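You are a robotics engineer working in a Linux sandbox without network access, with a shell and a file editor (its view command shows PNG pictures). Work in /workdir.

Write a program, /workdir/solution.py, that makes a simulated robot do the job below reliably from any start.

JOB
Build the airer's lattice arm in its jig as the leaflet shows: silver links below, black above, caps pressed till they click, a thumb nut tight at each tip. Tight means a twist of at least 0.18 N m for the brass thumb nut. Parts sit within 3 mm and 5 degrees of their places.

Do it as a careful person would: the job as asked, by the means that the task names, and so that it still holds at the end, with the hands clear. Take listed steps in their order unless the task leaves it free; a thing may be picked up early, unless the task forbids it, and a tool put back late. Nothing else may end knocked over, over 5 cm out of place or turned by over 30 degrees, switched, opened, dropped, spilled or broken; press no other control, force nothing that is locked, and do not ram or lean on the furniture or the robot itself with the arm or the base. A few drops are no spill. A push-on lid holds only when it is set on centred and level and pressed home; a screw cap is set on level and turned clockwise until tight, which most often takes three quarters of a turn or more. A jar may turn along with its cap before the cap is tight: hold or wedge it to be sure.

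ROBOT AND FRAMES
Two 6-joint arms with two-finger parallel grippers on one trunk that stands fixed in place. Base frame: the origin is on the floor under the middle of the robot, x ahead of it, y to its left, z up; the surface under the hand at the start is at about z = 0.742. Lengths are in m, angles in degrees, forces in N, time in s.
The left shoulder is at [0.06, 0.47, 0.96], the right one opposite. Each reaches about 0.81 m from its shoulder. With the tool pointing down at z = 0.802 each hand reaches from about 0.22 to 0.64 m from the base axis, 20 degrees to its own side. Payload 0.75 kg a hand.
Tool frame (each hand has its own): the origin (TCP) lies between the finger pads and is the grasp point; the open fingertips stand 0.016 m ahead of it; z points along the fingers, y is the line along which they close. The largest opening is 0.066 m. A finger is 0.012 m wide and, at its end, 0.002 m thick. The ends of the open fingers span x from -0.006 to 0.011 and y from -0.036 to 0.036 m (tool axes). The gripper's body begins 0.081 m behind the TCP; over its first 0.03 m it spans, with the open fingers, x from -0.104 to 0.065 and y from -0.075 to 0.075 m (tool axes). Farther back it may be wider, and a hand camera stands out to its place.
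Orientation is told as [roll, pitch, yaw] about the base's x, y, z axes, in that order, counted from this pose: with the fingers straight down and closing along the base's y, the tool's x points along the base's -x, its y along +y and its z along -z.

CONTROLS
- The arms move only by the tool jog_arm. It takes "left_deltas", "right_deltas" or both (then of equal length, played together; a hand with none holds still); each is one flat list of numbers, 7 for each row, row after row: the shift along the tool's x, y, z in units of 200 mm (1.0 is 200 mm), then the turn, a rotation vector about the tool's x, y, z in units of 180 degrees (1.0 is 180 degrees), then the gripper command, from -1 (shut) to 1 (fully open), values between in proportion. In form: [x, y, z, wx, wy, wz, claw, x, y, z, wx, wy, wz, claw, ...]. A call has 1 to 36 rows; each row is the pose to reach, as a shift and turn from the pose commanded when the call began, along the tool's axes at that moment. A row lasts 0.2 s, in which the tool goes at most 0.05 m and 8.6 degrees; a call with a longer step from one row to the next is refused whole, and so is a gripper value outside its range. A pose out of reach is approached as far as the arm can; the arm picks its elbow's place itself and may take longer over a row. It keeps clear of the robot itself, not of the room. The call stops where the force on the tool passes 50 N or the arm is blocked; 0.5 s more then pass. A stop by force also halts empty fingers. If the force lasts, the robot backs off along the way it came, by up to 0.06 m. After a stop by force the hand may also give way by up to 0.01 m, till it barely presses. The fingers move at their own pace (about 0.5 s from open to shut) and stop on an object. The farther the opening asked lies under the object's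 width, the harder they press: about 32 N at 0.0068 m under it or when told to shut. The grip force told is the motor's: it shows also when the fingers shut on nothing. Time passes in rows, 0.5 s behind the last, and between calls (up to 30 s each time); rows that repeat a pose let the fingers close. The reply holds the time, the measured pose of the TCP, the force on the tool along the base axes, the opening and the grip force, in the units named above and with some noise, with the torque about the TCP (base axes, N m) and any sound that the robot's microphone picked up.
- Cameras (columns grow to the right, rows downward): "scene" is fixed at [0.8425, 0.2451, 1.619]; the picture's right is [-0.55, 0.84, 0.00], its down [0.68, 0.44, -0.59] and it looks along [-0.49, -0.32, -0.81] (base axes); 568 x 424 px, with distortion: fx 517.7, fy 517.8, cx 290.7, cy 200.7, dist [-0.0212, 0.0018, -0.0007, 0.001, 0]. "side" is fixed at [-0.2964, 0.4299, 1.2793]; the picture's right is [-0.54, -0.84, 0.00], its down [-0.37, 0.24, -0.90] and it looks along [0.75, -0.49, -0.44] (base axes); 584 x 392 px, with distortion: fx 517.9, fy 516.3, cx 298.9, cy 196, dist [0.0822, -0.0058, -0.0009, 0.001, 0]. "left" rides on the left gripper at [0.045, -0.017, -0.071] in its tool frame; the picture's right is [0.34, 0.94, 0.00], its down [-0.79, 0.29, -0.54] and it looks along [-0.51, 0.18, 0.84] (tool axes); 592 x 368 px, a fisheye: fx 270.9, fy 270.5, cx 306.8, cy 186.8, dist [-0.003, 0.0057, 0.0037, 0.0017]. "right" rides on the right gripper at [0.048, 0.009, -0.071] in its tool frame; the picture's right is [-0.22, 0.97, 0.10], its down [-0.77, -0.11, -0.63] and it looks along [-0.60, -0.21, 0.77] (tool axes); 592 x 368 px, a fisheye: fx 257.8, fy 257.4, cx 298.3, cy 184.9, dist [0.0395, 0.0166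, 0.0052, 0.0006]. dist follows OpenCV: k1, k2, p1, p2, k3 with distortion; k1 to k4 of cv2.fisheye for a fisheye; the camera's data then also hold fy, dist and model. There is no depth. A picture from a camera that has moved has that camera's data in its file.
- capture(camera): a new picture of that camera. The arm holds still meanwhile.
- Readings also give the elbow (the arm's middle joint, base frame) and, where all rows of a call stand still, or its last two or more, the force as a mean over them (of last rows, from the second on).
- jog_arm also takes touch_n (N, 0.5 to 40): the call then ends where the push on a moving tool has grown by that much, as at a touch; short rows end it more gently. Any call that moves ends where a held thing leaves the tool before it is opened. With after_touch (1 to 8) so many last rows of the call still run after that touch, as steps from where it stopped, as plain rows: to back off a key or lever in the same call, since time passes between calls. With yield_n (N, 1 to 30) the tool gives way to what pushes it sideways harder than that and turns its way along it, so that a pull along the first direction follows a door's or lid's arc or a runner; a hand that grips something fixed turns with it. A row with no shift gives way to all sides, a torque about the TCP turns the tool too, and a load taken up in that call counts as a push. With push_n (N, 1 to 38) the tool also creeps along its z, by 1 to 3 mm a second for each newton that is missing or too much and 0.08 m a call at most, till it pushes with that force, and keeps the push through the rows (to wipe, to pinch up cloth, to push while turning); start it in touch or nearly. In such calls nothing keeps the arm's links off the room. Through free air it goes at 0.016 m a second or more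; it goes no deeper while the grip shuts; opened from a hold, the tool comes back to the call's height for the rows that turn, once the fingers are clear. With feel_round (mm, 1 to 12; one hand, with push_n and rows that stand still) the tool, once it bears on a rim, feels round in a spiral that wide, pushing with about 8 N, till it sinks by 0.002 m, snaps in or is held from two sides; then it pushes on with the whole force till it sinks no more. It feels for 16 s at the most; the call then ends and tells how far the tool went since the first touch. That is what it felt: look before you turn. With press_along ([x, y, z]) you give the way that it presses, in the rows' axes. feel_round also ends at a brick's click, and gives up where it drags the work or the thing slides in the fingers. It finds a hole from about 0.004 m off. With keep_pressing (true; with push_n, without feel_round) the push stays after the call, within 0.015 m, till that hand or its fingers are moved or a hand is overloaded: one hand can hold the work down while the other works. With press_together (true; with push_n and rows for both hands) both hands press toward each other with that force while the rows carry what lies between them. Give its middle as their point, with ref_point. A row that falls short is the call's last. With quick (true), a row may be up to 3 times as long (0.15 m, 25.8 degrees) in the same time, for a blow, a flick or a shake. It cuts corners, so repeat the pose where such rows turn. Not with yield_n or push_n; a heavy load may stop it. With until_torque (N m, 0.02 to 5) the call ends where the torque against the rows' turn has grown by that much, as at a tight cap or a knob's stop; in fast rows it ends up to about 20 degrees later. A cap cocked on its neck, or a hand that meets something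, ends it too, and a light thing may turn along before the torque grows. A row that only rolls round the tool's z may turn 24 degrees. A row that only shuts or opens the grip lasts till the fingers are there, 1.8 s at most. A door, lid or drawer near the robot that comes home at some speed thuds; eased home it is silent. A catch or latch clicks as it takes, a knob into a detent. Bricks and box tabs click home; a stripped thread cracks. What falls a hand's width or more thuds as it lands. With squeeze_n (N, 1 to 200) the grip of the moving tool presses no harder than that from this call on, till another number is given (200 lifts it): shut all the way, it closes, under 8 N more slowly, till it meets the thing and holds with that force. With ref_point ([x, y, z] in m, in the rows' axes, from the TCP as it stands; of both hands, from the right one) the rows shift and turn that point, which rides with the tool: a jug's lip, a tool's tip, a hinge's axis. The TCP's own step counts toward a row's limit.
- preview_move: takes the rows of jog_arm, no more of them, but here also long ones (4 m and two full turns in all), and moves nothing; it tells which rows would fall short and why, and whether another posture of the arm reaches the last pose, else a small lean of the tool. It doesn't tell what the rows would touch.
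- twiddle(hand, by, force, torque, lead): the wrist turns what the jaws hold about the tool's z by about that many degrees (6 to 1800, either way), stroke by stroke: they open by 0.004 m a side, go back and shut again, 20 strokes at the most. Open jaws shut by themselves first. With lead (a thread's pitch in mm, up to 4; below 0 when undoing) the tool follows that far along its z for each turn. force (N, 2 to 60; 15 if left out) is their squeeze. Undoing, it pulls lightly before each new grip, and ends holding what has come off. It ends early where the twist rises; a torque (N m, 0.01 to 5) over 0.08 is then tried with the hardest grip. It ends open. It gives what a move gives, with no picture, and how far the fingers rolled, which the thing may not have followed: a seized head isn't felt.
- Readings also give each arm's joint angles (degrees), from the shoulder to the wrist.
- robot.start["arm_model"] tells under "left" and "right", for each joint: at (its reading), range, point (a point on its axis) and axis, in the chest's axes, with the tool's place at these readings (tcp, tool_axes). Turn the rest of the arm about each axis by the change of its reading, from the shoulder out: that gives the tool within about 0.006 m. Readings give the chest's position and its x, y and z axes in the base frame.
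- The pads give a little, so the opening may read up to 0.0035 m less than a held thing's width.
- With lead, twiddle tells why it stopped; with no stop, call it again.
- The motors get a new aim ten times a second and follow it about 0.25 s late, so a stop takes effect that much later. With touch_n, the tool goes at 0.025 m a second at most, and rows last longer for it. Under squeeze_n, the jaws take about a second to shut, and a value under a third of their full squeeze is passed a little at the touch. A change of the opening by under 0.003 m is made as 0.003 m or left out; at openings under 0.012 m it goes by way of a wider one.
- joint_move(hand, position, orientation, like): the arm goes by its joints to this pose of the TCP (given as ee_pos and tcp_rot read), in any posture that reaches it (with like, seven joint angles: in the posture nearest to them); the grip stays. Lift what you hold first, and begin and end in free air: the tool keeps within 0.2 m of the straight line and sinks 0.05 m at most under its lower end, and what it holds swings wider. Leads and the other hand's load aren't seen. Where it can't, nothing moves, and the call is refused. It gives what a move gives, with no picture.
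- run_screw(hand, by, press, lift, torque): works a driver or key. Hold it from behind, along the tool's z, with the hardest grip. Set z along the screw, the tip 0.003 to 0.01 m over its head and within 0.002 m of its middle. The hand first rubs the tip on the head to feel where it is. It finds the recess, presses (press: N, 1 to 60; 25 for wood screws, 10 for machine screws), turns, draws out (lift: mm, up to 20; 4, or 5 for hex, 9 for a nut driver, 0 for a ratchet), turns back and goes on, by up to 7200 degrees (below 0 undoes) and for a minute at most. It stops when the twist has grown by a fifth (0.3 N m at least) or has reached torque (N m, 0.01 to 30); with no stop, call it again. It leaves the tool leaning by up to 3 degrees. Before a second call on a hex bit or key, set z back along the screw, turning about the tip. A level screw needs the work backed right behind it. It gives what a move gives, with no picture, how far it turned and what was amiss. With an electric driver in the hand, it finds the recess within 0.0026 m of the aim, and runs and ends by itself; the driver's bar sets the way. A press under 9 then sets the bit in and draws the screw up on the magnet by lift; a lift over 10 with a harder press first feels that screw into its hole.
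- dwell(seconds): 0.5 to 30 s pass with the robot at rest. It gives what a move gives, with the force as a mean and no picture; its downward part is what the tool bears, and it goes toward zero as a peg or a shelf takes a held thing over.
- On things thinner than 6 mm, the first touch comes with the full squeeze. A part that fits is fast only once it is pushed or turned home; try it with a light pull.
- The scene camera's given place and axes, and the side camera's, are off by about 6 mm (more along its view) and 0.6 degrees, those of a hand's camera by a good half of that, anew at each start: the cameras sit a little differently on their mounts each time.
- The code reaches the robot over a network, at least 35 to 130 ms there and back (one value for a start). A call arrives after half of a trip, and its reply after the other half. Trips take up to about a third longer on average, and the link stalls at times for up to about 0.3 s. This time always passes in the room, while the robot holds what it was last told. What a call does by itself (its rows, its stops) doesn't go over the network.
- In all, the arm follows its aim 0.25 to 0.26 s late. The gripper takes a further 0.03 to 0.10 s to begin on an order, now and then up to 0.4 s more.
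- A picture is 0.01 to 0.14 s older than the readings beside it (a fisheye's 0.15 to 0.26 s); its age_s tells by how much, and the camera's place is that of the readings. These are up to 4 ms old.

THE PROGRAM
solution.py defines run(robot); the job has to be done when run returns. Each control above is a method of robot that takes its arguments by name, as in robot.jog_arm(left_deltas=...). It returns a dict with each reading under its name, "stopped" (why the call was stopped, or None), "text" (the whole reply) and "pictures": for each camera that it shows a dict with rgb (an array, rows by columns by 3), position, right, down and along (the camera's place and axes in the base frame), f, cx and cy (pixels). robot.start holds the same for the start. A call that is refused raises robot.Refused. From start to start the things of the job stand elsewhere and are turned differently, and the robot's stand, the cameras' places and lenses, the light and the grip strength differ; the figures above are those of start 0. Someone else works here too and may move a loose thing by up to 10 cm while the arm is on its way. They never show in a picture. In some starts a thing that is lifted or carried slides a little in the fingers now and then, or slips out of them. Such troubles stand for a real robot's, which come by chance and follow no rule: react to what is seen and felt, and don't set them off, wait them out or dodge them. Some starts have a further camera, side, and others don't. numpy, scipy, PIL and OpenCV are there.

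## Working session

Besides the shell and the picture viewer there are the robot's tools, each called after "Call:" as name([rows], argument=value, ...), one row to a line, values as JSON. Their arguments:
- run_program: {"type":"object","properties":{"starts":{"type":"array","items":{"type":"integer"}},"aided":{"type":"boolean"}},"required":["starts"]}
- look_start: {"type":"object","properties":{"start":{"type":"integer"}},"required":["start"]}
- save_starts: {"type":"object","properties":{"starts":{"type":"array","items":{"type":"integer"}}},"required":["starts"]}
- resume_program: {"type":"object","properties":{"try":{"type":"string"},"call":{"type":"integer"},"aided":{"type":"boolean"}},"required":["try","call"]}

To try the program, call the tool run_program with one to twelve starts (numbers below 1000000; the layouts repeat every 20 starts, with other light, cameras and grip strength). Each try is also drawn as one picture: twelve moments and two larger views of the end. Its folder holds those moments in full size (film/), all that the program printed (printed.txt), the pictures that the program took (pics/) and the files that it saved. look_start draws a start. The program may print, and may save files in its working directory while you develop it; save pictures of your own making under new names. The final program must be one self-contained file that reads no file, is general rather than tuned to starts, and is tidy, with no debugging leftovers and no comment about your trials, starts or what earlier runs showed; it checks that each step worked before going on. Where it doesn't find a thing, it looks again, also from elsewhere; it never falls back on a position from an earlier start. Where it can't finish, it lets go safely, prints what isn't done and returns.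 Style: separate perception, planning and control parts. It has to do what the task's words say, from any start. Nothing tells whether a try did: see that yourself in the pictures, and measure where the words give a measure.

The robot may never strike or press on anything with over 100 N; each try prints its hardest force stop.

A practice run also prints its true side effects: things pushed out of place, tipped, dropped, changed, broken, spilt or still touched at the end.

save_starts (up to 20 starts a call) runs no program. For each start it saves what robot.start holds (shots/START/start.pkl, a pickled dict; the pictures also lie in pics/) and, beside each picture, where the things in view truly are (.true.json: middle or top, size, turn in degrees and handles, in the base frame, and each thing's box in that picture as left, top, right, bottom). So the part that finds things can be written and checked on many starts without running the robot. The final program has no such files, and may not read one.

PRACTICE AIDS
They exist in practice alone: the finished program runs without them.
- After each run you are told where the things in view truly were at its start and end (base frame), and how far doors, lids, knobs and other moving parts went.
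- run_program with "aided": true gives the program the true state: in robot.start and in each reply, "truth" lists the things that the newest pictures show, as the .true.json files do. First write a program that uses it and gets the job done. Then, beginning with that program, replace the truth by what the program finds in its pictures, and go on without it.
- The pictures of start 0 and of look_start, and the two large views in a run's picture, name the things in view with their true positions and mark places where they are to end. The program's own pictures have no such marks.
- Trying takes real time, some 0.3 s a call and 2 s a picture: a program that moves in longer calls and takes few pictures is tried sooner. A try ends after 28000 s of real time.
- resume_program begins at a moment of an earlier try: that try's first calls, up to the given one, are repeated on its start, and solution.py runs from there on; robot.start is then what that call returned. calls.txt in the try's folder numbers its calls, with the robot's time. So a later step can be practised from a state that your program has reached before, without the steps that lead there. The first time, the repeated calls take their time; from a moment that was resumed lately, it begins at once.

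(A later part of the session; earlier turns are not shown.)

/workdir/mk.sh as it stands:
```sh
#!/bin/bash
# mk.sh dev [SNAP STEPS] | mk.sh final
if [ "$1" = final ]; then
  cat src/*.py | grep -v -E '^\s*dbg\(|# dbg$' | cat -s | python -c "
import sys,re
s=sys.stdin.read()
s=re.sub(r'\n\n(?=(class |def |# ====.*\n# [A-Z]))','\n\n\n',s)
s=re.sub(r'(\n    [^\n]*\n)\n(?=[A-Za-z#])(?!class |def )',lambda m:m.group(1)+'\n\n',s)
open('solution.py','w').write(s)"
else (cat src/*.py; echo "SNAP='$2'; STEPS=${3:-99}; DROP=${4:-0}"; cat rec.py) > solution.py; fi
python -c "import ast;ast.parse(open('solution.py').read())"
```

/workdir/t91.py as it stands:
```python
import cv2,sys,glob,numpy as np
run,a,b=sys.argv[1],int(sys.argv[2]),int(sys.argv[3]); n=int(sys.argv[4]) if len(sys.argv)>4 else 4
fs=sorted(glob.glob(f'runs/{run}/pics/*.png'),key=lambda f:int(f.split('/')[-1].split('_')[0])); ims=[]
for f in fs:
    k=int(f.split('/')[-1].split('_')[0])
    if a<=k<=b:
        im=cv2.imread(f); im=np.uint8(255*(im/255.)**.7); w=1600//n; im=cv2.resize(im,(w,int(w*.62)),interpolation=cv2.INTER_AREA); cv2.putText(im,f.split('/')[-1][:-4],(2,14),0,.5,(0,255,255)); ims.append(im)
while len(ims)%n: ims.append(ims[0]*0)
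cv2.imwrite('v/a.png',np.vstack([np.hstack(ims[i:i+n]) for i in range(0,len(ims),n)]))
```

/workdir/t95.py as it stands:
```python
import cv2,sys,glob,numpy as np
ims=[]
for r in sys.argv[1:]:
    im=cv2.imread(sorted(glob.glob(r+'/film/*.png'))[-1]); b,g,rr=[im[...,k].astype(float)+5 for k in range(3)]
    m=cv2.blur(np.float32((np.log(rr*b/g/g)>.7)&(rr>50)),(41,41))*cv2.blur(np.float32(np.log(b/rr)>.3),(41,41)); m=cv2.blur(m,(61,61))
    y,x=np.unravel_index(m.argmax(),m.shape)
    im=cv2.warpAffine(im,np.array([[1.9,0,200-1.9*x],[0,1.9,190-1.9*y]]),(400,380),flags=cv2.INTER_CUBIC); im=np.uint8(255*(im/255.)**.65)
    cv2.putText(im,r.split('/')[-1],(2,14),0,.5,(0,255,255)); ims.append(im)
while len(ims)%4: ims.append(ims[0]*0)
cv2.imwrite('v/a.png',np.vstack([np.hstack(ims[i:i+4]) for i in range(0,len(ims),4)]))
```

View /workdir/v/a.png

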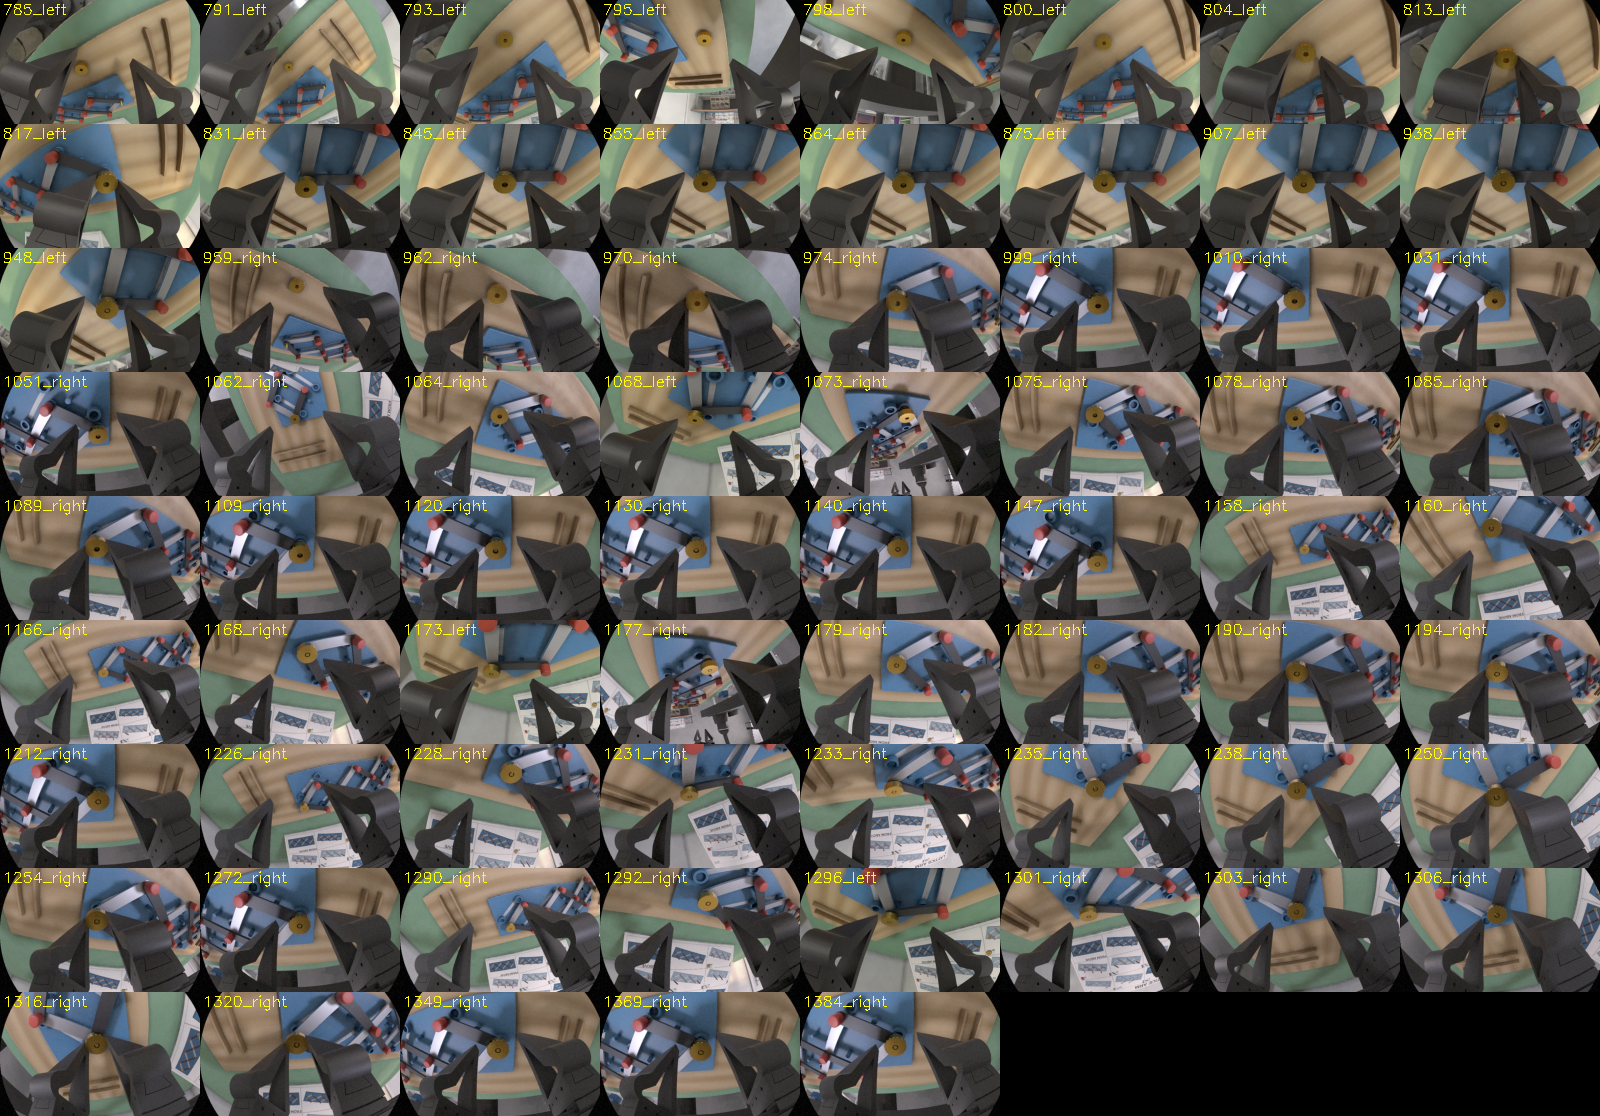

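```bash
cd /workdir && cat src/40_control.py
```

```text
# =============================================================================
# Control
# =============================================================================

class Interrupted(Failed):
    """A call ended before its last row."""


class Microphone:
    """Counts how often caps are heard to snap on and to pop off again."""

    def __init__(self):
        self.snaps = self.pops = 0

    def listen(self, reply):
        sounds = " ".join(line for line in reply["text"].splitlines() if line.startswith("heard"))
        self.snaps += sounds.count("snap")
        self.pops += sounds.count("pop")
        return reply


class Friction:
    """How far a joint's command has to lie from where the joint is to come to rest."""

    FORWARD = np.array([0.13, -0.25, 0.05, 0.16, 0.2, 0.18]) * DEG
    BACKWARD = np.array([-0.13, -2.6, -0.75, -0.16, -0.2, -0.18]) * DEG
    SCATTER = np.array([0.07, 0.07, 0.17, 0.14, 0.16, 0.2]) * DEG
    LEEWAY = 0.3 * DEG

    def __init__(self, arm):
        self.arm = arm
        self.learnt = np.zeros((3, 6))

    def lead(self, q, ways):
        """The lead at posture q for joints that go forward (1) or backward (-1), or stay (0)."""
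        _, points, axes = self.arm.frames(q)
        upper, fore, tool = np.cross([unit(points[2] - points[1]), axes[3], axes[5]], -UP)
        sag = -DEG * np.array([0, (1.2 * upper + 0.8 * fore + 0.16 * tool) @ axes[1] - 1.6,
                               (1.2 * fore + 0.24 * tool) @ axes[2] - 1.08,
                               0.55 * tool @ axes[3], 0.45 * tool @ axes[4], 0])
        drift, forward, backward = self.learnt + [sag, self.FORWARD, self.BACKWARD]
        resting = np.maximum((forward + backward) / 2, forward - 0.6 * DEG)
        return drift + np.select([ways > 0, ways < 0], [forward, backward], resting)

    def learn(self, before, after, aim, ways):
        """Takes in how the joints came to rest after a free move, also those that moved unasked."""
        ways = np.where((ways == 0) & (abs(after - before) > 0.15 * DEG), np.sign(after - before), ways)
        surplus = np.clip(aim - after - self.lead(after, ways), -0.5 * DEG, 0.5 * DEG)
        moved = (after - before) * ways > 0.06 * DEG
        surplus *= moved | (surplus * ways > 0)
        drift, forward, backward = self.learnt
        self.learnt = np.clip([0.9 * drift + 0.25 * surplus, 0.99 * forward + 0.1 * surplus * (ways > 0),
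                               0.99 * backward + 0.1 * surplus * (ways < 0)], -self.LEEWAY, self.LEEWAY)


class Hand:
    """Moves one hand to true poses, making up for the joints' friction and sag."""

    STIFFNESS = np.array([200, 235, 400, 100, 180, 10.4])

    def __init__(self, robot, side, calibration, microphone):
        self.robot, self.side, self.calibration, self.microphone = robot, side, calibration, microphone
        self.arm = calibration.arms[side]
        self.friction = Friction(self.arm)
        self.claw = 1.0
        self.trim = Pose()
        self._read(robot.start)
        self.aim, self.aim_known = self.joints, False

    @property
    def pose(self):
        return self.trim @ self.calibration.tool(self.side, self.joints)

    @property
    def bottom(self):
        """The height of the fingertips' lowest corner."""
        return self.pose(Fingers.outline(self.opening))[:, 2].min()

    def seen_at(self, pose):
        """Corrects the hand's pose, for moves nearby, by what its camera showed."""
        self.trim = pose @ self.calibration.tool(self.side, self.joints).inverse()

    def _posture(self, pose):
        return self.calibration.joints(self.side, self.trim.inverse() @ pose)

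    def _rates(self, focus):
        """Shift of the focus, and the tool's turn, for a turn of each joint."""
        def step(turns):
            return self.miss(self.trim @ self.calibration.tool(self.side, self.joints + turns), focus)
        return jacobian(step, np.zeros(6), [1e-5] * 6)[1]

    def _read(self, reply):
        self.joints = self.arm.read_joints(reply)
        self.opening = reply[self.side + "_gripper_width"]
        self.force = np.array(reply[self.side + "_force"])  # dbg
        self.twist = reply[self.side + "_moment"][2]
        self.microphone.listen(reply)

    def _lose_aim(self):
        self.aim, self.aim_known = self.joints + self.friction.lead(self.joints, np.zeros(6)), False

    def _regain_aim(self):
        """Makes the commanded pose known again by an absolute move on the spot."""
        if self.aim_known:
            return
        pose = self.arm.pose(self.aim)
        angles = Rotation.from_matrix(pose.R @ rot_y(np.pi)).as_euler("xyz", degrees=True)
        try:
            reply = self.robot.joint_move(hand=self.side, position=pose.p.tolist(), orientation=angles.tolist())
        except self.robot.Refused:
            return
        self._read(reply)
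        self.aim_known = not reply["stopped"]

    def _play(self, aims, rest=0):
        """Commands these joint angles one after the other, then rests for some rows."""
        rows, last = [], self.aim
        for aim in aims:
            step = self.arm.pose(last).step_to(self.arm.pose(aim))
            row_turn = (22 if np.array_equal(aim[:5], last[:5]) else 8) * DEG
            count = int(max(norm(step[:3]) / 0.045, max(norm(step[3:]), *abs(aim - last)) / row_turn)) + 1
            rows += list(np.linspace(last, aim, count + 1)[1:])
            last = aim
        rows += [last] * rest
        for first in range(0, len(rows), 36):
            start, deltas = self.arm.pose(self.aim).inverse(), []
            for aim in rows[first:first + 36]:
                step = start @ self.arm.pose(aim)
                deltas += np.round(np.r_[step.p / 0.2, rotvec(step.R) / np.pi, self.claw], 8).tolist()
            reply = self.robot.jog_arm(**{self.side + "_deltas": deltas})
            self._read(reply)
            self.aim = aim
            if reply["stopped"] or "out of reach" in reply["text"]:
                self._lose_aim()
                raise Interrupted(f"the {self.side} hand was stopped: {reply['stopped'] or 'out of reach'}")

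    def _follow(self, path, rest):
        """Takes the joints along a path of postures."""
        aims, last, ways = [], self.joints, np.zeros(6)
        turned_at = self.joints
        for q in path:
            new = np.where(abs(q - last) > 0.03 * DEG, np.sign(q - last), ways)
            turned_at = np.where(new != ways, last, turned_at)
            if not aims:
                aims.append(last + self.friction.lead(last, new))
            aims.append(q + self.friction.lead(q, new))
            last, ways = q, new
        self._play(aims, rest)
        self.friction.learn(turned_at, self.joints, self.aim, ways * (abs(last - turned_at) > 0.5 * DEG))

    def travel(self, goal):
        """Goes through free air to a pose, turning about the vertical the way that the wrist allows."""
        self._regain_aim()
        self.trim = Pose()
        start, turns = self.pose, self._posture(goal) - self.joints
        by_joints = turns[0] - turns[5]
        yaw = by_joints + wrap(Pose(R=goal.R @ start.R.T).yaw - by_joints)
        tilt = rotvec(rot_z(-yaw) @ goal.R @ start.R.T)
        count = int(max(norm(goal.p - start.p) / 0.025, np.hypot(yaw, norm(tilt)) / (5 * DEG))) + 2
        shares = (1 - np.cos(np.linspace(0, np.pi, count + 1)[1:])) / 2
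        self._follow([self._posture(Pose(start.p + share * (goal.p - start.p),
                                         rot_z(share * yaw) @ rot(share * tilt) @ start.R))
                      for share in shares], rest=2)
        self._regain_aim()

    def glide(self, goal, focus=(0, 0, 0), pace=0.008, turn_pace=4 * DEG, rest=1):
        """Moves to a pose so that the focus, a point of the tool, goes in a straight line."""
        start, end = self.pose @ Pose(focus), goal @ Pose(focus)
        step = start.step_to(end)
        count = int(max(norm(step[:3]) / pace, norm(step[3:]) / turn_pace)) + 1
        poses = (start.nudged(step * k / count) @ Pose(focus).inverse() for k in range(1, count + 1))
        self._follow([self._posture(pose) for pose in poses], rest)

    def miss(self, goal, focus):
        """The shift of the focus and the turn that are left to a goal."""
        return (self.pose @ Pose(focus)).step_to(goal @ Pose(focus))

    def nudge(self, miss, focus, tolerance, free=True):
        """One small move, by those joints that make up most of the miss for the least scatter."""
        rates = self._rates(focus) / tolerance[:, None]
        wanted = miss / tolerance
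        best, turns = np.inf, None
        for chosen in grid(*[[0, 1]] * 6)[1:]:
            part = rates * chosen
            option = np.linalg.solve(part.T @ part + np.eye(6) / (4 * DEG) ** 2, part.T @ wanted)
            left = abs(part @ option - wanted)
            cost = np.sum(left ** 2 + 10 * np.maximum(0, left - 0.7) ** 2) + np.sum((part * Friction.SCATTER) ** 2)
            if cost < best:
                best, turns = cost, option
        before, ways = self.joints, np.sign(turns)
        self._play([before + turns + self.friction.lead(before, ways)])
        if free:
            self.friction.learn(before, self.joints, self.aim, ways)

    def settle(self, goal, focus, tolerance, tries=16):
        """Nudges until the miss is within the tolerance, which widens slowly."""
        for attempt in range(tries):
            miss = self.miss(goal, focus)
            share = miss / tolerance
            dbg('  settle',miss[:3]*1e3,miss[3:]/DEG)
            if max(norm(share[:2]), abs(share[2:]).max()) < 1 + 0.6 * attempt / tries:
                return
            self.nudge(miss, focus, tolerance)

    def sink(self, goal, focus, tolerance, stride=2.5 * MM):
        """Goes down toward a goal in short steps until something bears the hand; tells the height left."""
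        stalls, miss = 0, self.miss(goal, focus)
        while stalls < 3 and miss[2] < 1.5 * MM:
            before = miss[2]
            miss[2] = -stride * (1 + 0.7 * stalls)
            self.nudge(miss, focus, tolerance, free=False)
            miss = self.miss(goal, focus)
            dbg('  sink',miss[:3]*1e3,miss[3:]/DEG,self.force)
            stalls = stalls + 1 if miss[2] - before < 0.5 * MM else 0
        return -miss[2]

    def press(self, pose, force, sideways=(0, 0)):
        """Presses down, and sideways, with so many newtons at the pose's place and the hand's present height."""
        q = self._posture(pose.raised(self.pose.p[2] - pose.p[2]))
        levers = self.trim.R @ self.calibration.base().R @ self.arm.rates(q, Fingers.PAD)[:3]
        ways = -np.sign(levers[2]) * (abs(levers[2]) > 0.03)
        self._play([q + self.friction.lead(q, ways) + np.r_[sideways, -force] @ levers / self.STIFFNESS])

    def unwind(self, level):
        """Rolls the wrist anticlockwise as far as it goes, with the fingertips clear of a level."""
        if self.bottom < level + 3 * MM:
            self.settle(self.pose.raised(level + 6 * MM - self.bottom), Fingers.PAD, spread(2, 1.5, 1.5, 5))
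        self._play([np.r_[self.aim[:5], -160 * DEG]])

    def wind(self, centre, lead, stride, torque):
        """Screws clockwise about an upright axis; gives the angle at which the torque is reached, else infinity."""
        start, focus, angle, twists = self.pose, self.pose.inverse()(centre), 0, [0, 0, 0]
        while self.joints[5] < 145 * DEG and angle < 2 * np.pi:
            angle += min(stride, 162 * DEG - self.joints[5]) if twists[-1] < 0.45 * torque else 5 * DEG
            screwed = Pose(centre, rot_z(-angle)).raised(-lead * angle / (2 * np.pi))
            self.glide(screwed @ start.shifted(-centre), focus, turn_pace=7.2 * DEG, rest=0)
            twists.append(self.twist)
            dbg('  wind', round(angle / DEG), self.twist, round((self.aim - self.joints)[5] / DEG, 2), self.force, round(self.opening * 1e3, 1))
            if self.twist > torque or min(twists[-4:]) > 0.75 * torque:
                return angle
        return np.inf

    def open_to(self, opening):
        self.claw = float(np.clip(2 * opening / HandCamera.FULL_OPENING - 1, -1, 1))
        self._play([self.aim], rest=2)

    def holds(self, thing):
        return self.claw == -1 and max(thing.width - 5 * MM, 0.5 * MM) < self.opening < thing.width + 1.5 * MM


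class Rig:
    """Both hands and their cameras.  One hand at a time is over the bench."""

    BENCH_LEVEL = 0.757
    PICTURE_AGE = 0.26

    def __init__(self, robot):
        self.robot, self.microphone, self.side = robot, Microphone(), None
        self.calibration = Calibration({side: ArmModel(side, robot.start) for side in SIDES})
        self.hands = {side: Hand(robot, side, self.calibration, self.microphone) for side in SIDES}
        self.cameras = {side: HandCamera(side, robot.start, self.calibration) for side in SIDES}

    @property
    def hand(self):
        return self.hands[self.side]

    def _capture(self, camera):
        """A picture from after the last move had ended."""
        time.sleep(self.PICTURE_AGE)
        return self.microphone.listen(self.robot.capture(camera=camera))["pictures"][camera]

    def _park(self, side):
        """Takes a hand out of the way.  While it waits there, any stop of the other hand resets its aim too."""
        hand = self.hands[side]
        hand.travel(self.calibration.base() @ mirrored(side, 0.3, 0.36, 0.93, -20, 0))
        hand.aim_known = False

    def _outlooks(self):
        """Yields new pictures: the fixed cameras' with the hands parked, then the hands' from over the bench."""
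        for side in SIDES:
            self._park(side)
        yield [self._capture(camera) for camera in self.robot.start["pictures"] if camera not in SIDES]
        for side, heading in itertools.product(SIDES, (0, -45)):
            self.use(side)
            self.hand.travel(self.calibration.base() @ mirrored(side, 0.36, 0.12, 0.98, heading, 0))
            yield [self._capture(side)]

    def get_bearings(self):
        """Finds the jig roughly, adding pictures to those of the start until it shows."""
        first = {side: (self.robot.start["pictures"][side], hand.joints, hand.opening)
                 for side, hand in self.hands.items()}
        pictures = [Picture(data) for data in self.robot.start["pictures"].values()]
        for outlook in self._outlooks():
            pictures += [Picture(data) for data in outlook]
            rough = find_jig([View(picture, picture.told) for picture in pictures], self.BENCH_LEVEL)
            if rough:
                break
        else:
            raise Failed("the jig was not found")
        self.calibration.rough_jig = rough
        for side in SIDES:
            self.cameras[side].view(*first[side], things=())

    def use(self, side):
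        """Parks the hand that is over the bench, unless it is this one."""
        if self.side not in (None, side):
            self._park(self.side)
        self.side = side

    def look(self, things=(), held=None):
        """A view from where the hand is."""
        view = self.cameras[self.side].view(self._capture(self.side), self.hand.joints, self.hand.opening, things, held)
        self.hand.seen_at(view.tool)
        keep(self, view, things, held)  # dbg
        return view

    def look_from(self, side, tool, things=()):
        """A view from a pose, or from as near to it as the hand gets."""
        self.use(side)
        with contextlib.suppress(Interrupted):
            self.hand.travel(tool)
        return self.look(things)
```

```bash
cd /workdir && cat src/50_job.py
```

```text
# =============================================================================
# The job
# =============================================================================

class Scout:
    """Takes the cameras round to find the things."""

    OVER_JIG = [(-0.01, 0.05, 0.12, -45, 22), (0, 0.12, 0.09, -90, 15), (0, 0.15, 0.08, 45, 0)]
    OVER_KIT = [(-0.13, 0.07, 0.17, 0, -6), (-0.03, 0.28, 0.18, 0, -16), (-0.04, 0.34, 0.14, -90, 0)]
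    ROUND = grid([-0.16, 0], [-0.36, -0.22, -0.07, 0.07, 0.22, 0.36], [0])

    def __init__(self, rig, planner):
        self.rig, self.planner, self.bench = rig, planner, None

    def survey(self):
        """Calibrates both hands over the jig, and finds the board and the kit."""
        left, right = ([self.rig.look_from(side, mirrored(side, *pose))
                        for pose in self.OVER_JIG + self.OVER_KIT][len(self.OVER_JIG):] for side in SIDES)
        overviews = left[:2] + right[:2]
        self.bench = Bench(Board(overviews, self.rig.calibration.jig))
        for shape in Bench.KIT:
            for views in (left[1:], right[1:]) if shape.is_link else (overviews, right[:2] + left[:2]):
                self.bench.note_level_things(shape, views)
            self._follow_leads(shape, overviews, [])
        return self.bench

    def _follow_leads(self, shape, views, tried):
        """Has a close look at the likeliest places in the views while things of this shape are missing."""
        count, guises = self.bench.missing(shape), [shape, shape.on_edge] if isinstance(shape, SilverLink) else [shape]
        leads = [lead for view, guise in itertools.product(views, guises)
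                 for lead in itertools.islice(self.bench.leads(guise, view), 2 * count)]
        for _, lead in sorted(leads, key=lambda lead: -lead[0]):
            known = [other for other in self.bench.things + tried if other.shape is lead.shape]
            if self.bench.missing(shape) and all(norm((lead.middle - other.middle)[:2]) > 0.01 for other in known):
                dbg('follow', shape.name, type(lead.shape).__name__, ps(lead.pose), round(_, 2))
                tried.append(lead)
                self.inspect(lead)

    def inspect(self, guess):
        """Looks closely at a place, and notes the thing if it lies there."""
        views = []
        for _ in range(2 if guess.shape.is_link else 3):
            viewpoint = self.planner.viewpoint(guess, self.rig.side, views)
            if not viewpoint:
                return
            views.append(self.rig.look_from(*viewpoint, self.bench.things))
            if len(views) == 1:
                leads = itertools.islice(self.bench.leads(guess.shape, views[0]), 8)
                guess = min((lead for _, lead in leads if guess.distance(lead.middle) < 0.04), default=None,
                            key=lambda lead: norm(lead.middle - guess.middle))
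                if not guess:
                    return
        self.bench.identify(guess, views)

    def search(self, near):
        """Looks round a point, and then farther and farther from it, until nothing is missing."""
        tried = []
        for point in [near, *sorted(self.ROUND, key=lambda point: norm(point - near))]:
            view = self.rig.look_from(*self.planner.lookout(point, self.rig.side), self.bench.things)
            self.bench.review(view)
            for shape in Bench.KIT:
                self._follow_leads(shape, [view], tried)
            if not any(map(self.bench.missing, Bench.KIT)):
                return

    def seated_link(self, goal):
        """The link as two views show it in its seat, or None if it doesn't sit there."""
        things = self.bench.things + [goal]
        views = [self.rig.look(things)]
        views.append(self.rig.look_from(*self.planner.viewpoint(goal, self.rig.side, views), things))
        return self.bench.seated(goal, views)


class Fitter:
    """Takes a thing, brings it to its place and fixes it there."""

    CLICK_FORCES = range(2, 43, 4)
    TIGHT = 0.32
    FEELERS = np.array([0, 0, 1.2, -1.2, 2.2]) * MM

    def __init__(self, rig, planner, bench):
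        self.rig, self.planner, self.bench = rig, planner, bench
        self.held = self.origin = None

    def _confirm(self, thing):
        if not self.bench.confirm(thing, self.rig.look(self.bench.things)):
            raise Failed(f"the {thing.shape.name} does not lie as it was seen")

    def take(self, move):
        """Shuts the fingers on the thing, with a look from above and another from close by."""
        self.rig.use(move.side)
        hand, thing, opening = self.rig.hand, move.thing, Planner.opening(move.thing)
        thing.pose = move.start.pose

        def tool():
            return off_ground(thing.pose @ move.grip, opening, self.bench.board)

        def over(height):
            return tool().shifted(move.aside).raised(height)

        hand.travel(above(over(0) @ Pose((0.015 * thing.shape.is_link, 0, 0))))
        self._confirm(thing)
        hand.open_to(opening)
        hand.glide(over(16 * MM))
        hand.settle(over(16 * MM), Fingers.PAD, spread(1.2, 3, 1.5, 1.5))
        self._confirm(thing)
        self.bench.forget(thing)
        hand.glide(over(3 * MM), pace=4 * MM)
        if hand.miss(tool(), Fingers.PAD)[2] > -7 * MM:
            hand.settle(tool(), Fingers.PAD, spread(0.6, 0.5, 1, 1))
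        if norm(hand.miss(tool(), Fingers.PAD)[:3]) > 2.5 * MM:
            raise Failed(f"the fingers did not get round the {thing.shape.name}")
        before = hand.pose
        hand.open_to(0)
        dbg('shut', round(hand.opening * 1e3, 1), round(thing.width * 1e3, 1), hand.miss(tool(), Fingers.PAD)[:3] * 1e3)
        if not hand.holds(thing):
            raise Failed(f"the fingers missed the {thing.shape.name}")
        self.held = pinched(thing, before.raised(min(0, hand.pose.p[2] - before.p[2])))
        if move.aside.any():
            hand.glide(over(2 * MM), pace=4 * MM)

    def _track(self, just_taken=False):
        """Checks that the thing is still in the fingers, and sees how it sits there."""
        if not self.rig.hand.holds(self.held):
            raise Failed(f"the {self.held.shape.name} slipped out of the fingers")
        self.held = in_hand(self.held, self.rig.look(self.bench.things, self.held), just_taken)

    def _tool_at(self, goal):
        return goal.pose @ self.held.pose.inverse()

    def bring(self, goal, snug):
        """Lifts the held thing and lowers it at the goal.

        A snug goal has pins or sockets to meet.  If they are missed, the hand feels to and fro along the
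        line of its camera's sight, in which the thing's place is least sure.
        """
        hand = self.rig.hand
        self.origin = hand.pose
        hand.glide(self.origin.raised(12 * MM), pace=4 * MM)
        self._track(just_taken=True)
        hanging = 12 * MM * goal.shape.toppled
        hand.glide(above(self.origin).raised(hanging))
        hand.travel(above(self._tool_at(goal)).raised(hanging))
        entry = Obstacles(self.bench.board, self.bench.things).entry(goal)
        tolerance = spread(0.4, 1, 0.8, 0.35) if goal.shape.is_link else spread(0.35, 1, 1.5, 10)
        tolerance = tolerance * (1 if snug else 3)
        for feeler in self.FEELERS:
            hand.glide(self._tool_at(goal).raised(entry + 7 * MM), self.held.pose.p)
            self._track()
            tool, focus = self._tool_at(goal), self.held.pose.p
            tool = tool.shifted(feeler * rot_z(tool.yaw)[:, 0])
            hand.settle(tool.raised(entry + 4.5 * MM), focus, 2 * tolerance)
            hand.settle(tool.raised(entry + 2.5 * MM), focus, tolerance)
            left = hand.sink(tool, focus, tolerance)
            dbg('left', round(left * 1e3, 1), 'entry', round(entry * 1e3, 1))
            if left < goal.shape.slack or not snug:
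                self.origin = None
                return
        raise Failed(f"the {goal.shape.name} did not go down in its place")

    def click(self, pose, snaps_before):
        """Presses a cap harder and harder until it snaps on or the fingers slip down it, and leans against drift."""
        hand, sideways = self.rig.hand, np.zeros(2)
        with contextlib.suppress(Interrupted):
            for force in self.CLICK_FORCES:
                miss = hand.miss(pose, Fingers.PAD)
                dbg('  press', force - 4, miss[:3] * 1e3, hand.force, sideways)
                if self.rig.microphone.snaps > snaps_before or miss[2] > 3 * MM:
                    break
                sideways += 4 / MM * (miss - np.clip(miss, -0.5 * MM, 0.5 * MM))[:2]
                hand.press(pose, force, sideways)

    def stamp(self, move):
        """Presses a cap on its pin with the shut fingertips, which push harder than the pads can by friction."""
        self.rig.use(move.side)
        hand, cap, snaps = self.rig.hand, move.thing, self.rig.microphone.snaps
        tool = move.start.pose @ move.grip
        hand.travel(above(tool))
        self._confirm(cap)
        cap.pose = move.start.pose
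        hand.open_to(0)
        hand.glide(tool.raised(7 * MM))
        hand.settle(tool.raised(5 * MM), Fingers.CORNER, spread(0.6, 1, 2, 5))
        self.click(tool, snaps)
        self.release()

    def tighten(self, goal):
        """Runs the held nut down its stud, stroke by stroke; tells if it got tight on the link.

        It counts as tight when it has resisted one stroke and, gripped anew, soon resists the next as well.
        """
        hand = self.rig.hand
        grip = self.planner.grips(hand.side, goal)[0][1]
        hand.press(hand.pose, 0)
        centre, resisted = hand.pose(self.held.pose.p), False
        self.held = goal.at(grip.inverse())
        for _ in range(15):
            hand.open_to(0.05)
            hand.unwind(goal.bottom)
            guess = goal.at(Pose(np.r_[goal.pose.p[:2], centre[2]]))
            sighting = Sighting(guess, [self.rig.look(self.bench.things + [guess])], (), spread(0.5, 3, 0.5, 1))
            dbg('NUT', ps(sighting.thing.pose), ps(goal.pose), sighting.count, round(sighting.share, 2))
            if sighting.share < 0.4:
                return False
            centre = sighting.thing.pose.p
            hand.settle(Pose(centre, rot_z((hand.pose @ self.held.pose).yaw)) @ grip, self.held.pose.p,
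                        spread(0.5, 0.7, 1, 5))
            hand.open_to(0)
            if not hand.holds(goal):
                return False
            nearly_down = centre[2] - goal.pose.p[2] < 3.6 * MM
            turned = hand.wind(centre, NUT.lead, (5 if resisted else 14 if nearly_down else 80) * DEG, self.TIGHT)
            dbg('TURNED', round(min(999, turned / DEG)), round((hand.bottom - goal.bottom) * 1e3, 1))
            if resisted and turned < 90 * DEG and nearly_down and hand.bottom > goal.bottom:
                return True
            resisted = turned < np.inf
        return False

    def release(self):
        """Opens the fingers and draws them up along their pads; gives the thing that they held, as it was left."""
        hand = self.rig.hand
        tool, held, self.held, self.origin = hand.pose, self.held, None, None
        hand.press(tool, 2 if held and held.shape is CAP else 0)
        hand.open_to(Planner.opening(held) if held else hand.opening + 6 * MM)
        bank = tool.R[2, 1]
        way = unit(UP - bank * tool.R[:, 1])
        hand.glide(tool.shifted((20 + 40 * abs(bank)) * MM * way), pace=5 * MM)
        hand.claw = 1.0
        hand.glide(above(tool.shifted(22 * MM * way), way).raised(30 * MM * abs(bank)), rest=2)
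        self.rig.calibration.loosen(0.5 * MM)
        return held and Thing(held.shape, tool @ held.pose, held.scale)

    def let_go(self):
        """Frees the hand after a trouble; a thing that it carries goes back where it came from."""
        hand, origin, self.origin = self.rig.hand, self.origin, None
        if origin and hand.holds(self.held):
            hand.glide(above(hand.pose))
            hand.travel(above(origin))
            hand.glide(origin.raised(10 * MM))
            hand.sink(origin, Fingers.PAD, spread(1, 1, 2, 2))
        self.release()


class Job:
    """Follows the leaflet step by step."""

    ATTEMPTS = 12

    def __init__(self, robot):
        self.troubles = Failed, robot.Refused
        self.rig = Rig(robot)
        self.planner = Planner(self.rig.calibration)
        self.scout = Scout(self.rig, self.planner)
        self.bench = self.fitter = None

    @property
    def open_steps(self):
        return [step for step in LEAFLET if not self.bench or step not in self.bench.fitted]

    @property
    def clicks_wanting(self):
        """By how many the fitted caps outnumber those that, by ear, have snapped on and stayed on."""
        fitted = sum(step.shape is CAP and step not in self.open_steps for step in LEAFLET)
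        return fitted - self.rig.microphone.snaps + self.rig.microphone.pops

    def build(self):
        """Tries each step until it is done; after a trouble it frees the hand and looks where things are now."""
        self.rig.get_bearings()
        self.bench = self.scout.survey()
        self.fitter = Fitter(self.rig, self.planner, self.bench)
        self.go_on()  # dbg
    def go_on(self):  # dbg
        attempts, trouble = Counter(), None
        while self.open_steps:
            step = self.open_steps[0]
            attempts[step] or snapshot(self)  # dbg
            attempts[step] += 1
            if attempts[step] > self.ATTEMPTS:
                raise Failed(trouble or f"no {step.shape.name} could be brought to its place")
            try:
                if trouble:
                    self.fitter.let_go()
                if trouble or self.bench.missing(step.shape):
                    self.scout.search(self.rig.hand.pose.p)
                trouble = None
                self._advance(self.open_steps[0])
                self._make_up_clicks()
            except self.troubles as error:
                dbg('!!! TROUBLE', error)
                trouble = error
                self.planner.setbacks.append((self.rig.side, self.rig.hand.pose))

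    def _advance(self, step):
        """Makes the next move of a step: into the arm, or to a spot from where that is easier."""
        goal = seat(step, self.bench)
        move = self.planner.next_move(goal, self.bench)
        if not move:
            for thing in self.bench.spares(step.shape):
                self.bench.forget(thing)
            raise Failed(f"no {step.shape.name} was found within reach")
        final = move.goal.sits_in(goal)
        dbg('=== PLAN', goal.shape.name, type(move.thing.shape).__name__ * move.thing.shape.toppled, move.side, round(move.cost, 1), 'lean', round(180 - move.grip.tilt / DEG), move.grip.p * 1e3, final, ps(move.start.pose), ps(move.goal.pose))
        self.fitter.take(move)
        snaps = self.rig.microphone.snaps
        if not move.start.sits_in(goal):
            self.fitter.bring(move.goal, snug=final)
        if final:
            self.bench.fitted[step] = self._fix(move.goal, snaps)
            self.planner.setbacks.clear()
        else:
            self.scout.inspect(self.fitter.release())

    def _fix(self, goal, snaps_before):
        """Finishes the fitting of the held thing and lets go of it; gives the thing as it sits."""
        if goal.shape is CAP:
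            self.fitter.click(self.rig.hand.pose, snaps_before)
            self.fitter.release()
            return goal
        if goal.shape is NUT:
            tight = False
            with contextlib.suppress(Interrupted):
                tight = self.fitter.tighten(goal)
            nut = self.fitter.release()
            if not tight:
                self.bench.loose.append(nut)
                raise Failed("a thumb nut is on its stud but not tight")
            return goal
        self.fitter.release()
        link = self.scout.seated_link(goal)
        if not link:
            raise Failed(f"the {goal.shape.name} does not sit in its place")
        return link

    def _make_up_clicks(self):
        """While a cap has not snapped on or has popped off, stamps the latest a few times and then the others."""
        caps = [cap for cap in reversed(self.bench.fitted.values()) if cap.shape is CAP]
        for cap in 3 * caps[:1] + caps:
            if self.clicks_wanting > 0:
                for move in self.planner.stamps(cap, self.bench)[:1]:
                    dbg('=== STAMP', move.side, round(move.cost, 1), 'lean', round(180 - move.grip.tilt / DEG), ps(move.start.pose))
                    self.fitter.stamp(move)

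    def withdraw(self):
        if self.fitter:
            self.fitter.let_go()
        self.rig.use(None)

    def report(self):
        left = Counter(step.shape for step in self.open_steps)
        left[CAP] += max(0, self.clicks_wanting)
        if +left:
            return "Not fitted: " + ", ".join(f"{count} x {shape.name}" for shape, count in (+left).items()) + "."
        return "The lattice arm is built: 8 links seated, 8 caps clicked, 2 thumb nuts tight."


def run(robot):
    job = Job(robot)
    for part in (job.build, job.withdraw):
        try:
            part()
        except job.troubles as trouble:
            print(f"Stopped: {trouble}.")
    print(job.report())
```

```bash
cd /workdir && cat rec.py && ls runs/051_start116 && sed -n 970,1066p runs/051_start116/calls.txt | cut -c1-220
```

```text
# ---- dev recorder ----
import pickle as _pk, time as _tm, traceback as _tb
np.set_printoptions(precision=2,legacy='1.25',suppress=True,linewidth=200)
_OUT=open('dev.txt','w')
def dbg(*a):
    print(f'[{len(Rec.log)-1}]',*a,file=_OUT,flush=True)
    if a[0]=='!!! TROUBLE': print(len(Rec.log)-1,*a[1:])
class Rec:
    log=[]
    def __init__(s,robot): s.r=robot; s.start=robot.start; s.Refused=robot.Refused; s.log.append(('start',{},robot.start))
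    def __getattr__(s,name):
        def call(**k):
            try: r=getattr(s.r,name)(**k)
            except s.r.Refused as e: dbg('REFUSED',name,e); raise
            s.log.append((name,k,r))
            extra=[l for l in r['text'].split('\n') if not l.startswith(('time_s','left_','right_','chest','taken','stops so far')) and 'joints allow' not in l]
            if extra or r['stopped']: dbg('TEXT',name,extra,r['stopped'])
            return r
        return call
_run=run
def run(robot):
    try: _run(Rec(robot))
    except Exception: dbg(_tb.format_exc()); print(_tb.format_exc()[-600:])
    finally: dbg('cpu',_tm.process_time()); _pk.dump(Rec.log,open('log.pkl','wb')); _pk.dump(_KEEP,open('keep.pkl','wb'))
def ps(p): return '(%.1f %.1f %.1f y%.1f t%.1f)'%(*(p.p*1e3),p.yaw/DEG,p.tilt/DEG)
_KEEP={}
def _raw(t): return t and (t.shape.name+type(t.shape).__name__*t.shape.toppled,t.pose.p,t.pose.R,t.scale)
def keep(rig,v,things,held):
    C=rig.cameras[rig.side]; d=rig.calibration.tool(rig.side,rig.hand.joints).step_to(v.tool)
    dbg('look',rig.side,C.saw_jig,C.fit.count,round(C.fit.share,2),d[:3]*1e3,d[3:]/DEG)
    _KEEP[len(Rec.log)-1]=dict(cam=(v.camera.p,v.camera.R),tool=(v.tool.p,v.tool.R),things=[_raw(t) for t in things],held=_raw(held),usable=np.packbits(v.picture.usable),white=v.picture.white)
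class _P(_pk.Pickler):
    def persistent_id(s,o):
        if isinstance(o,Rec): return 'robot'
        if o is s.refused: return 'refused'
        if isinstance(o,type) and globals().get(o.__name__) is o: return o.__name__
        if isinstance(o,np.ndarray) and o.size>1e5:
            if id(o) not in _BIG: _BIG[id(o)]=(len(_BIG),o); np.savez_compressed(f'big{len(_BIG)-1}.npz',a=np.clip(o+.5*(o.dtype!=np.uint8),0,255).astype(np.uint8))
            return ('big',_BIG[id(o)][0],str(o.dtype))
        for n in('JIG','CAP','NUT','LONG_SILVER','SHORT_SILVER','LONG_BLACK','SHORT_BLACK'):
            if o is globals()[n]: return n
        if isinstance(o,(LinkOnBack,LinkOnEdge)): return ('LONG' if len(o.joints)==3 else 'SHORT')+'_SILVER.on_'+type(o).__name__[6:].lower()
_BIG={}
def snapshot(J):
    with open(f'snap{len(Rec.log)-1}.pkl','wb') as f: p=_P(f); p.refused=J.troubles[1]; p.dump(J)
    dbg('SNAP',len(J.bench.fitted))
def upgrade(J):
    m=J.rig.microphone
    if hasattr(m,'clicks'): m.snaps,m.pops=m.clicks,0; del m.clicks
    for h in J.rig.hands.values():
        f=h.friction
        if not hasattr(f,'learnt'): f.learnt=np.array([f.drift,f.forward-f.FORWARD,f.backward-f.BACKWARD])
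def restore(robot,path):
    class U(_pk.Unpickler):
        def persistent_load(s,n):
            if isinstance(n,tuple): return np.load(path[:path.rindex('/')]+f'/big{n[1]}.npz')['a'].astype(n[2])
            return robot if n=='robot' else robot.Refused if n=='refused' else eval(n)
    return U(open(path,'rb')).load()
if globals().get('SNAP'):
    def _run(robot):
        J=restore(robot,SNAP); upgrade(J); del LEAFLET[len(J.bench.fitted)+STEPS:]
        for side,h in J.rig.hands.items():
            q=h.joints; h._read(robot.start)
            if abs(q-h.joints).max()>DEG:
                h._lose_aim(); h.trim=Pose(); print('moved',side)
                if h.arm.pose(h.joints).p[2]<.9 or abs(h.arm.pose(h.joints).p[1])<.33: J.rig.side=side
        try: J.go_on()
        finally: J.withdraw()
else: del LEAFLET[STEPS:]
if globals().get('DROP',0)<0:
    _rng=None; _bring=Fitter.bring; _count=Counter()
    def _b(s,goal,snug):
        global _rng
        _rng=_rng or np.random.default_rng(int(abs(Rec.log[0][2]['left_ee_pos'][0])*1e4))
        key=len(s.bench.fitted)
        if snug and not _count[key] and _rng.random()<-DROP:
            _count[key]+=1; h=s.rig.hand; a=above(h.pose); b=above(s._tool_at(goal)); h.glide(a)
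            for k in range(200):
                m=a.nudged(a.step_to(b)*_rng.uniform(0,1)).shifted([_rng.uniform(-.06,0),0,.012])@Pose(R=rot((_rng.choice([-1,1])*_rng.uniform(45,55)*DEG,0,0)))
                if s.planner.strain(h.side,m)<9: break
            h.travel(m); h.open_to(.04); dbg('INJECTED TOPPLE',ps(m),k); print(len(Rec.log),'injected topple')
            h.glide(m@Pose((0,0,-.04))); h.travel(Pose(m.p,a.R).raised(.02)); raise Failed('injected')
        return _bring(s,goal,snug)
    Fitter.bring=_b
elif globals().get('DROP'):
    _rng=None; _armed=[False]; _bring=Fitter.bring; _travel=Hand.travel; _count=Counter()
    def _b(s,goal,snug):
        global _rng
        _rng=_rng or np.random.default_rng(int(abs(Rec.log[0][2]['left_ee_pos'][0])*1e4))
        key=(goal.shape.name,*np.round(goal.middle[:2],2)); _armed[0]=snug and _count[key]<DROP and _rng.random()<DROP; _count[key]+=1
        try: return _bring(s,goal,snug)
        finally: _armed[0]=False
    def _t(s,goal):
        if _armed[0]: _armed[0]='go'
        return _travel(s,goal)
    def _jog(s,**k):
        if _armed[0]=='go':
            _armed[0]=False; key=next(iter(k)); r=np.reshape(k[key],(-1,7)); n=int(_rng.uniform(.3,.85)*(len(r)-4))
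            r[n:n+3,6]=2*(Rec.log[-1][2][key[:-7]+'_gripper_width']+.012)/.066-1; k[key]=r.ravel().tolist(); dbg('INJECTED DROP at row',n,'of',len(r)); print(len(Rec.log),'injected drop')
        return Rec.__getattr__(s,'jog_arm')(**k)
    Fitter.bring=_b; Hand.travel=_t; Rec.jog_arm=_jog
calls.txt
film
film.png
pics
printed.txt
solution.py
970 1391.7 s jog_arm
971 1395.2 s jog_arm
972 1395.6 s capture
973 1396.4 s jog_arm
974 1397.2 s jog_arm
975 1398.0 s jog_arm
976 1398.8 s jog_arm
977 1399.6 s jog_arm
978 1400.6 s jog_arm
979 1401.4 s jog_arm
980 1402.2 s jog_arm
981 1402.9 s jog_arm
982 1403.7 s jog_arm
983 1404.5 s jog_arm
984 1405.9 s jog_arm
985 1409.3 s jog_arm
986 1412.5 s jog_arm
987 1415.7 s jog_arm
988 1418.8 s jog_arm
989 1420.2 s jog_arm
990 1423.8 s jog_arm
991 1424.2 s capture
992 1425.0 s jog_arm
993 1426.4 s jog_arm
994 1428.4 s jog_arm
995 1429.8 s jog_arm
996 1430.5 s jog_arm
997 1431.7 s jog_arm
998 1433.7 s jog_arm
999 1435.1 s jog_arm
1000 1442.9 s jog_arm
1001 1448.5 s jog_arm
1002 1448.8 s capture
1003 1455.8 s jog_arm
1004 1456.1 s capture
1005 1460.4 s jog_arm
1006 1461.2 s joint_move
1007 1466.2 s jog_arm
1008 1466.5 s capture
1009 1471.6 s jog_arm
1010 1472.4 s joint_move
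1011 1479.2 s jog_arm
1012 1479.5 s capture
1013 1487.0 s jog_arm
1014 1487.4 s capture
1015 1488.9 s jog_arm
1016 1490.3 s jog_arm
1017 1490.7 s capture
1018 1492.6 s jog_arm
1019 1493.5 s jog_arm
1020 1494.2 s jog_arm
1021 1495.1 s jog_arm
1022 1496.4 s jog_arm
1023 1498.0 s jog_arm
1024 1498.4 s capture
1025 1500.2 s jog_arm
1026 1501.8 s jog_arm
1027 1503.0 s jog_arm
1028 1503.3 s capture
1029 1504.2 s jog_arm
1030 1504.9 s jog_arm
1031 1505.7 s jog_arm
1032 1506.5 s jog_arm
1033 1507.3 s jog_arm
1034 1508.1 s jog_arm
1035 1508.9 s jog_arm
1036 1509.7 s jog_arm
1037 1510.5 s jog_arm
1038 1511.4 s jog_arm
1039 1512.2 s jog_arm
1040 1512.9 s jog_arm
1041 1513.7 s jog_arm
1042 1514.5 s jog_arm
1043 1515.3 s jog_arm
1044 1516.1 s jog_arm
1045 1516.8 s jog_arm
1046 1518.2 s jog_arm
1047 1520.4 s jog_arm
1048 1520.7 s capture
1049 1521.6 s jog_arm
1050 1522.5 s jog_arm
1051 1523.3 s jog_arm
1052 1524.7 s jog_arm
1053 1527.9 s jog_arm
1054 1531.1 s jog_arm
1055 1534.3 s jog_arm
1056 1537.5 s jog_arm
1057 1538.9 s jog_arm
1058 1542.6 s jog_arm
1059 1542.9 s capture
1060 1543.8 s jog_arm
1061 1545.2 s jog_arm
1062 1548.5 s jog_arm
1063 1551.7 s jog_arm
1064 1554.9 s jog_arm
1065 1558.1 s jog_arm
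1066 1559.5 s jog_arm
```

```bash
cd /workdir && python t95.py runs/051_* && cp v/a.png v/b.png && python t91.py 051_start116 990 1055 2 && ./mk.sh dev
```

```text
(no output)
```

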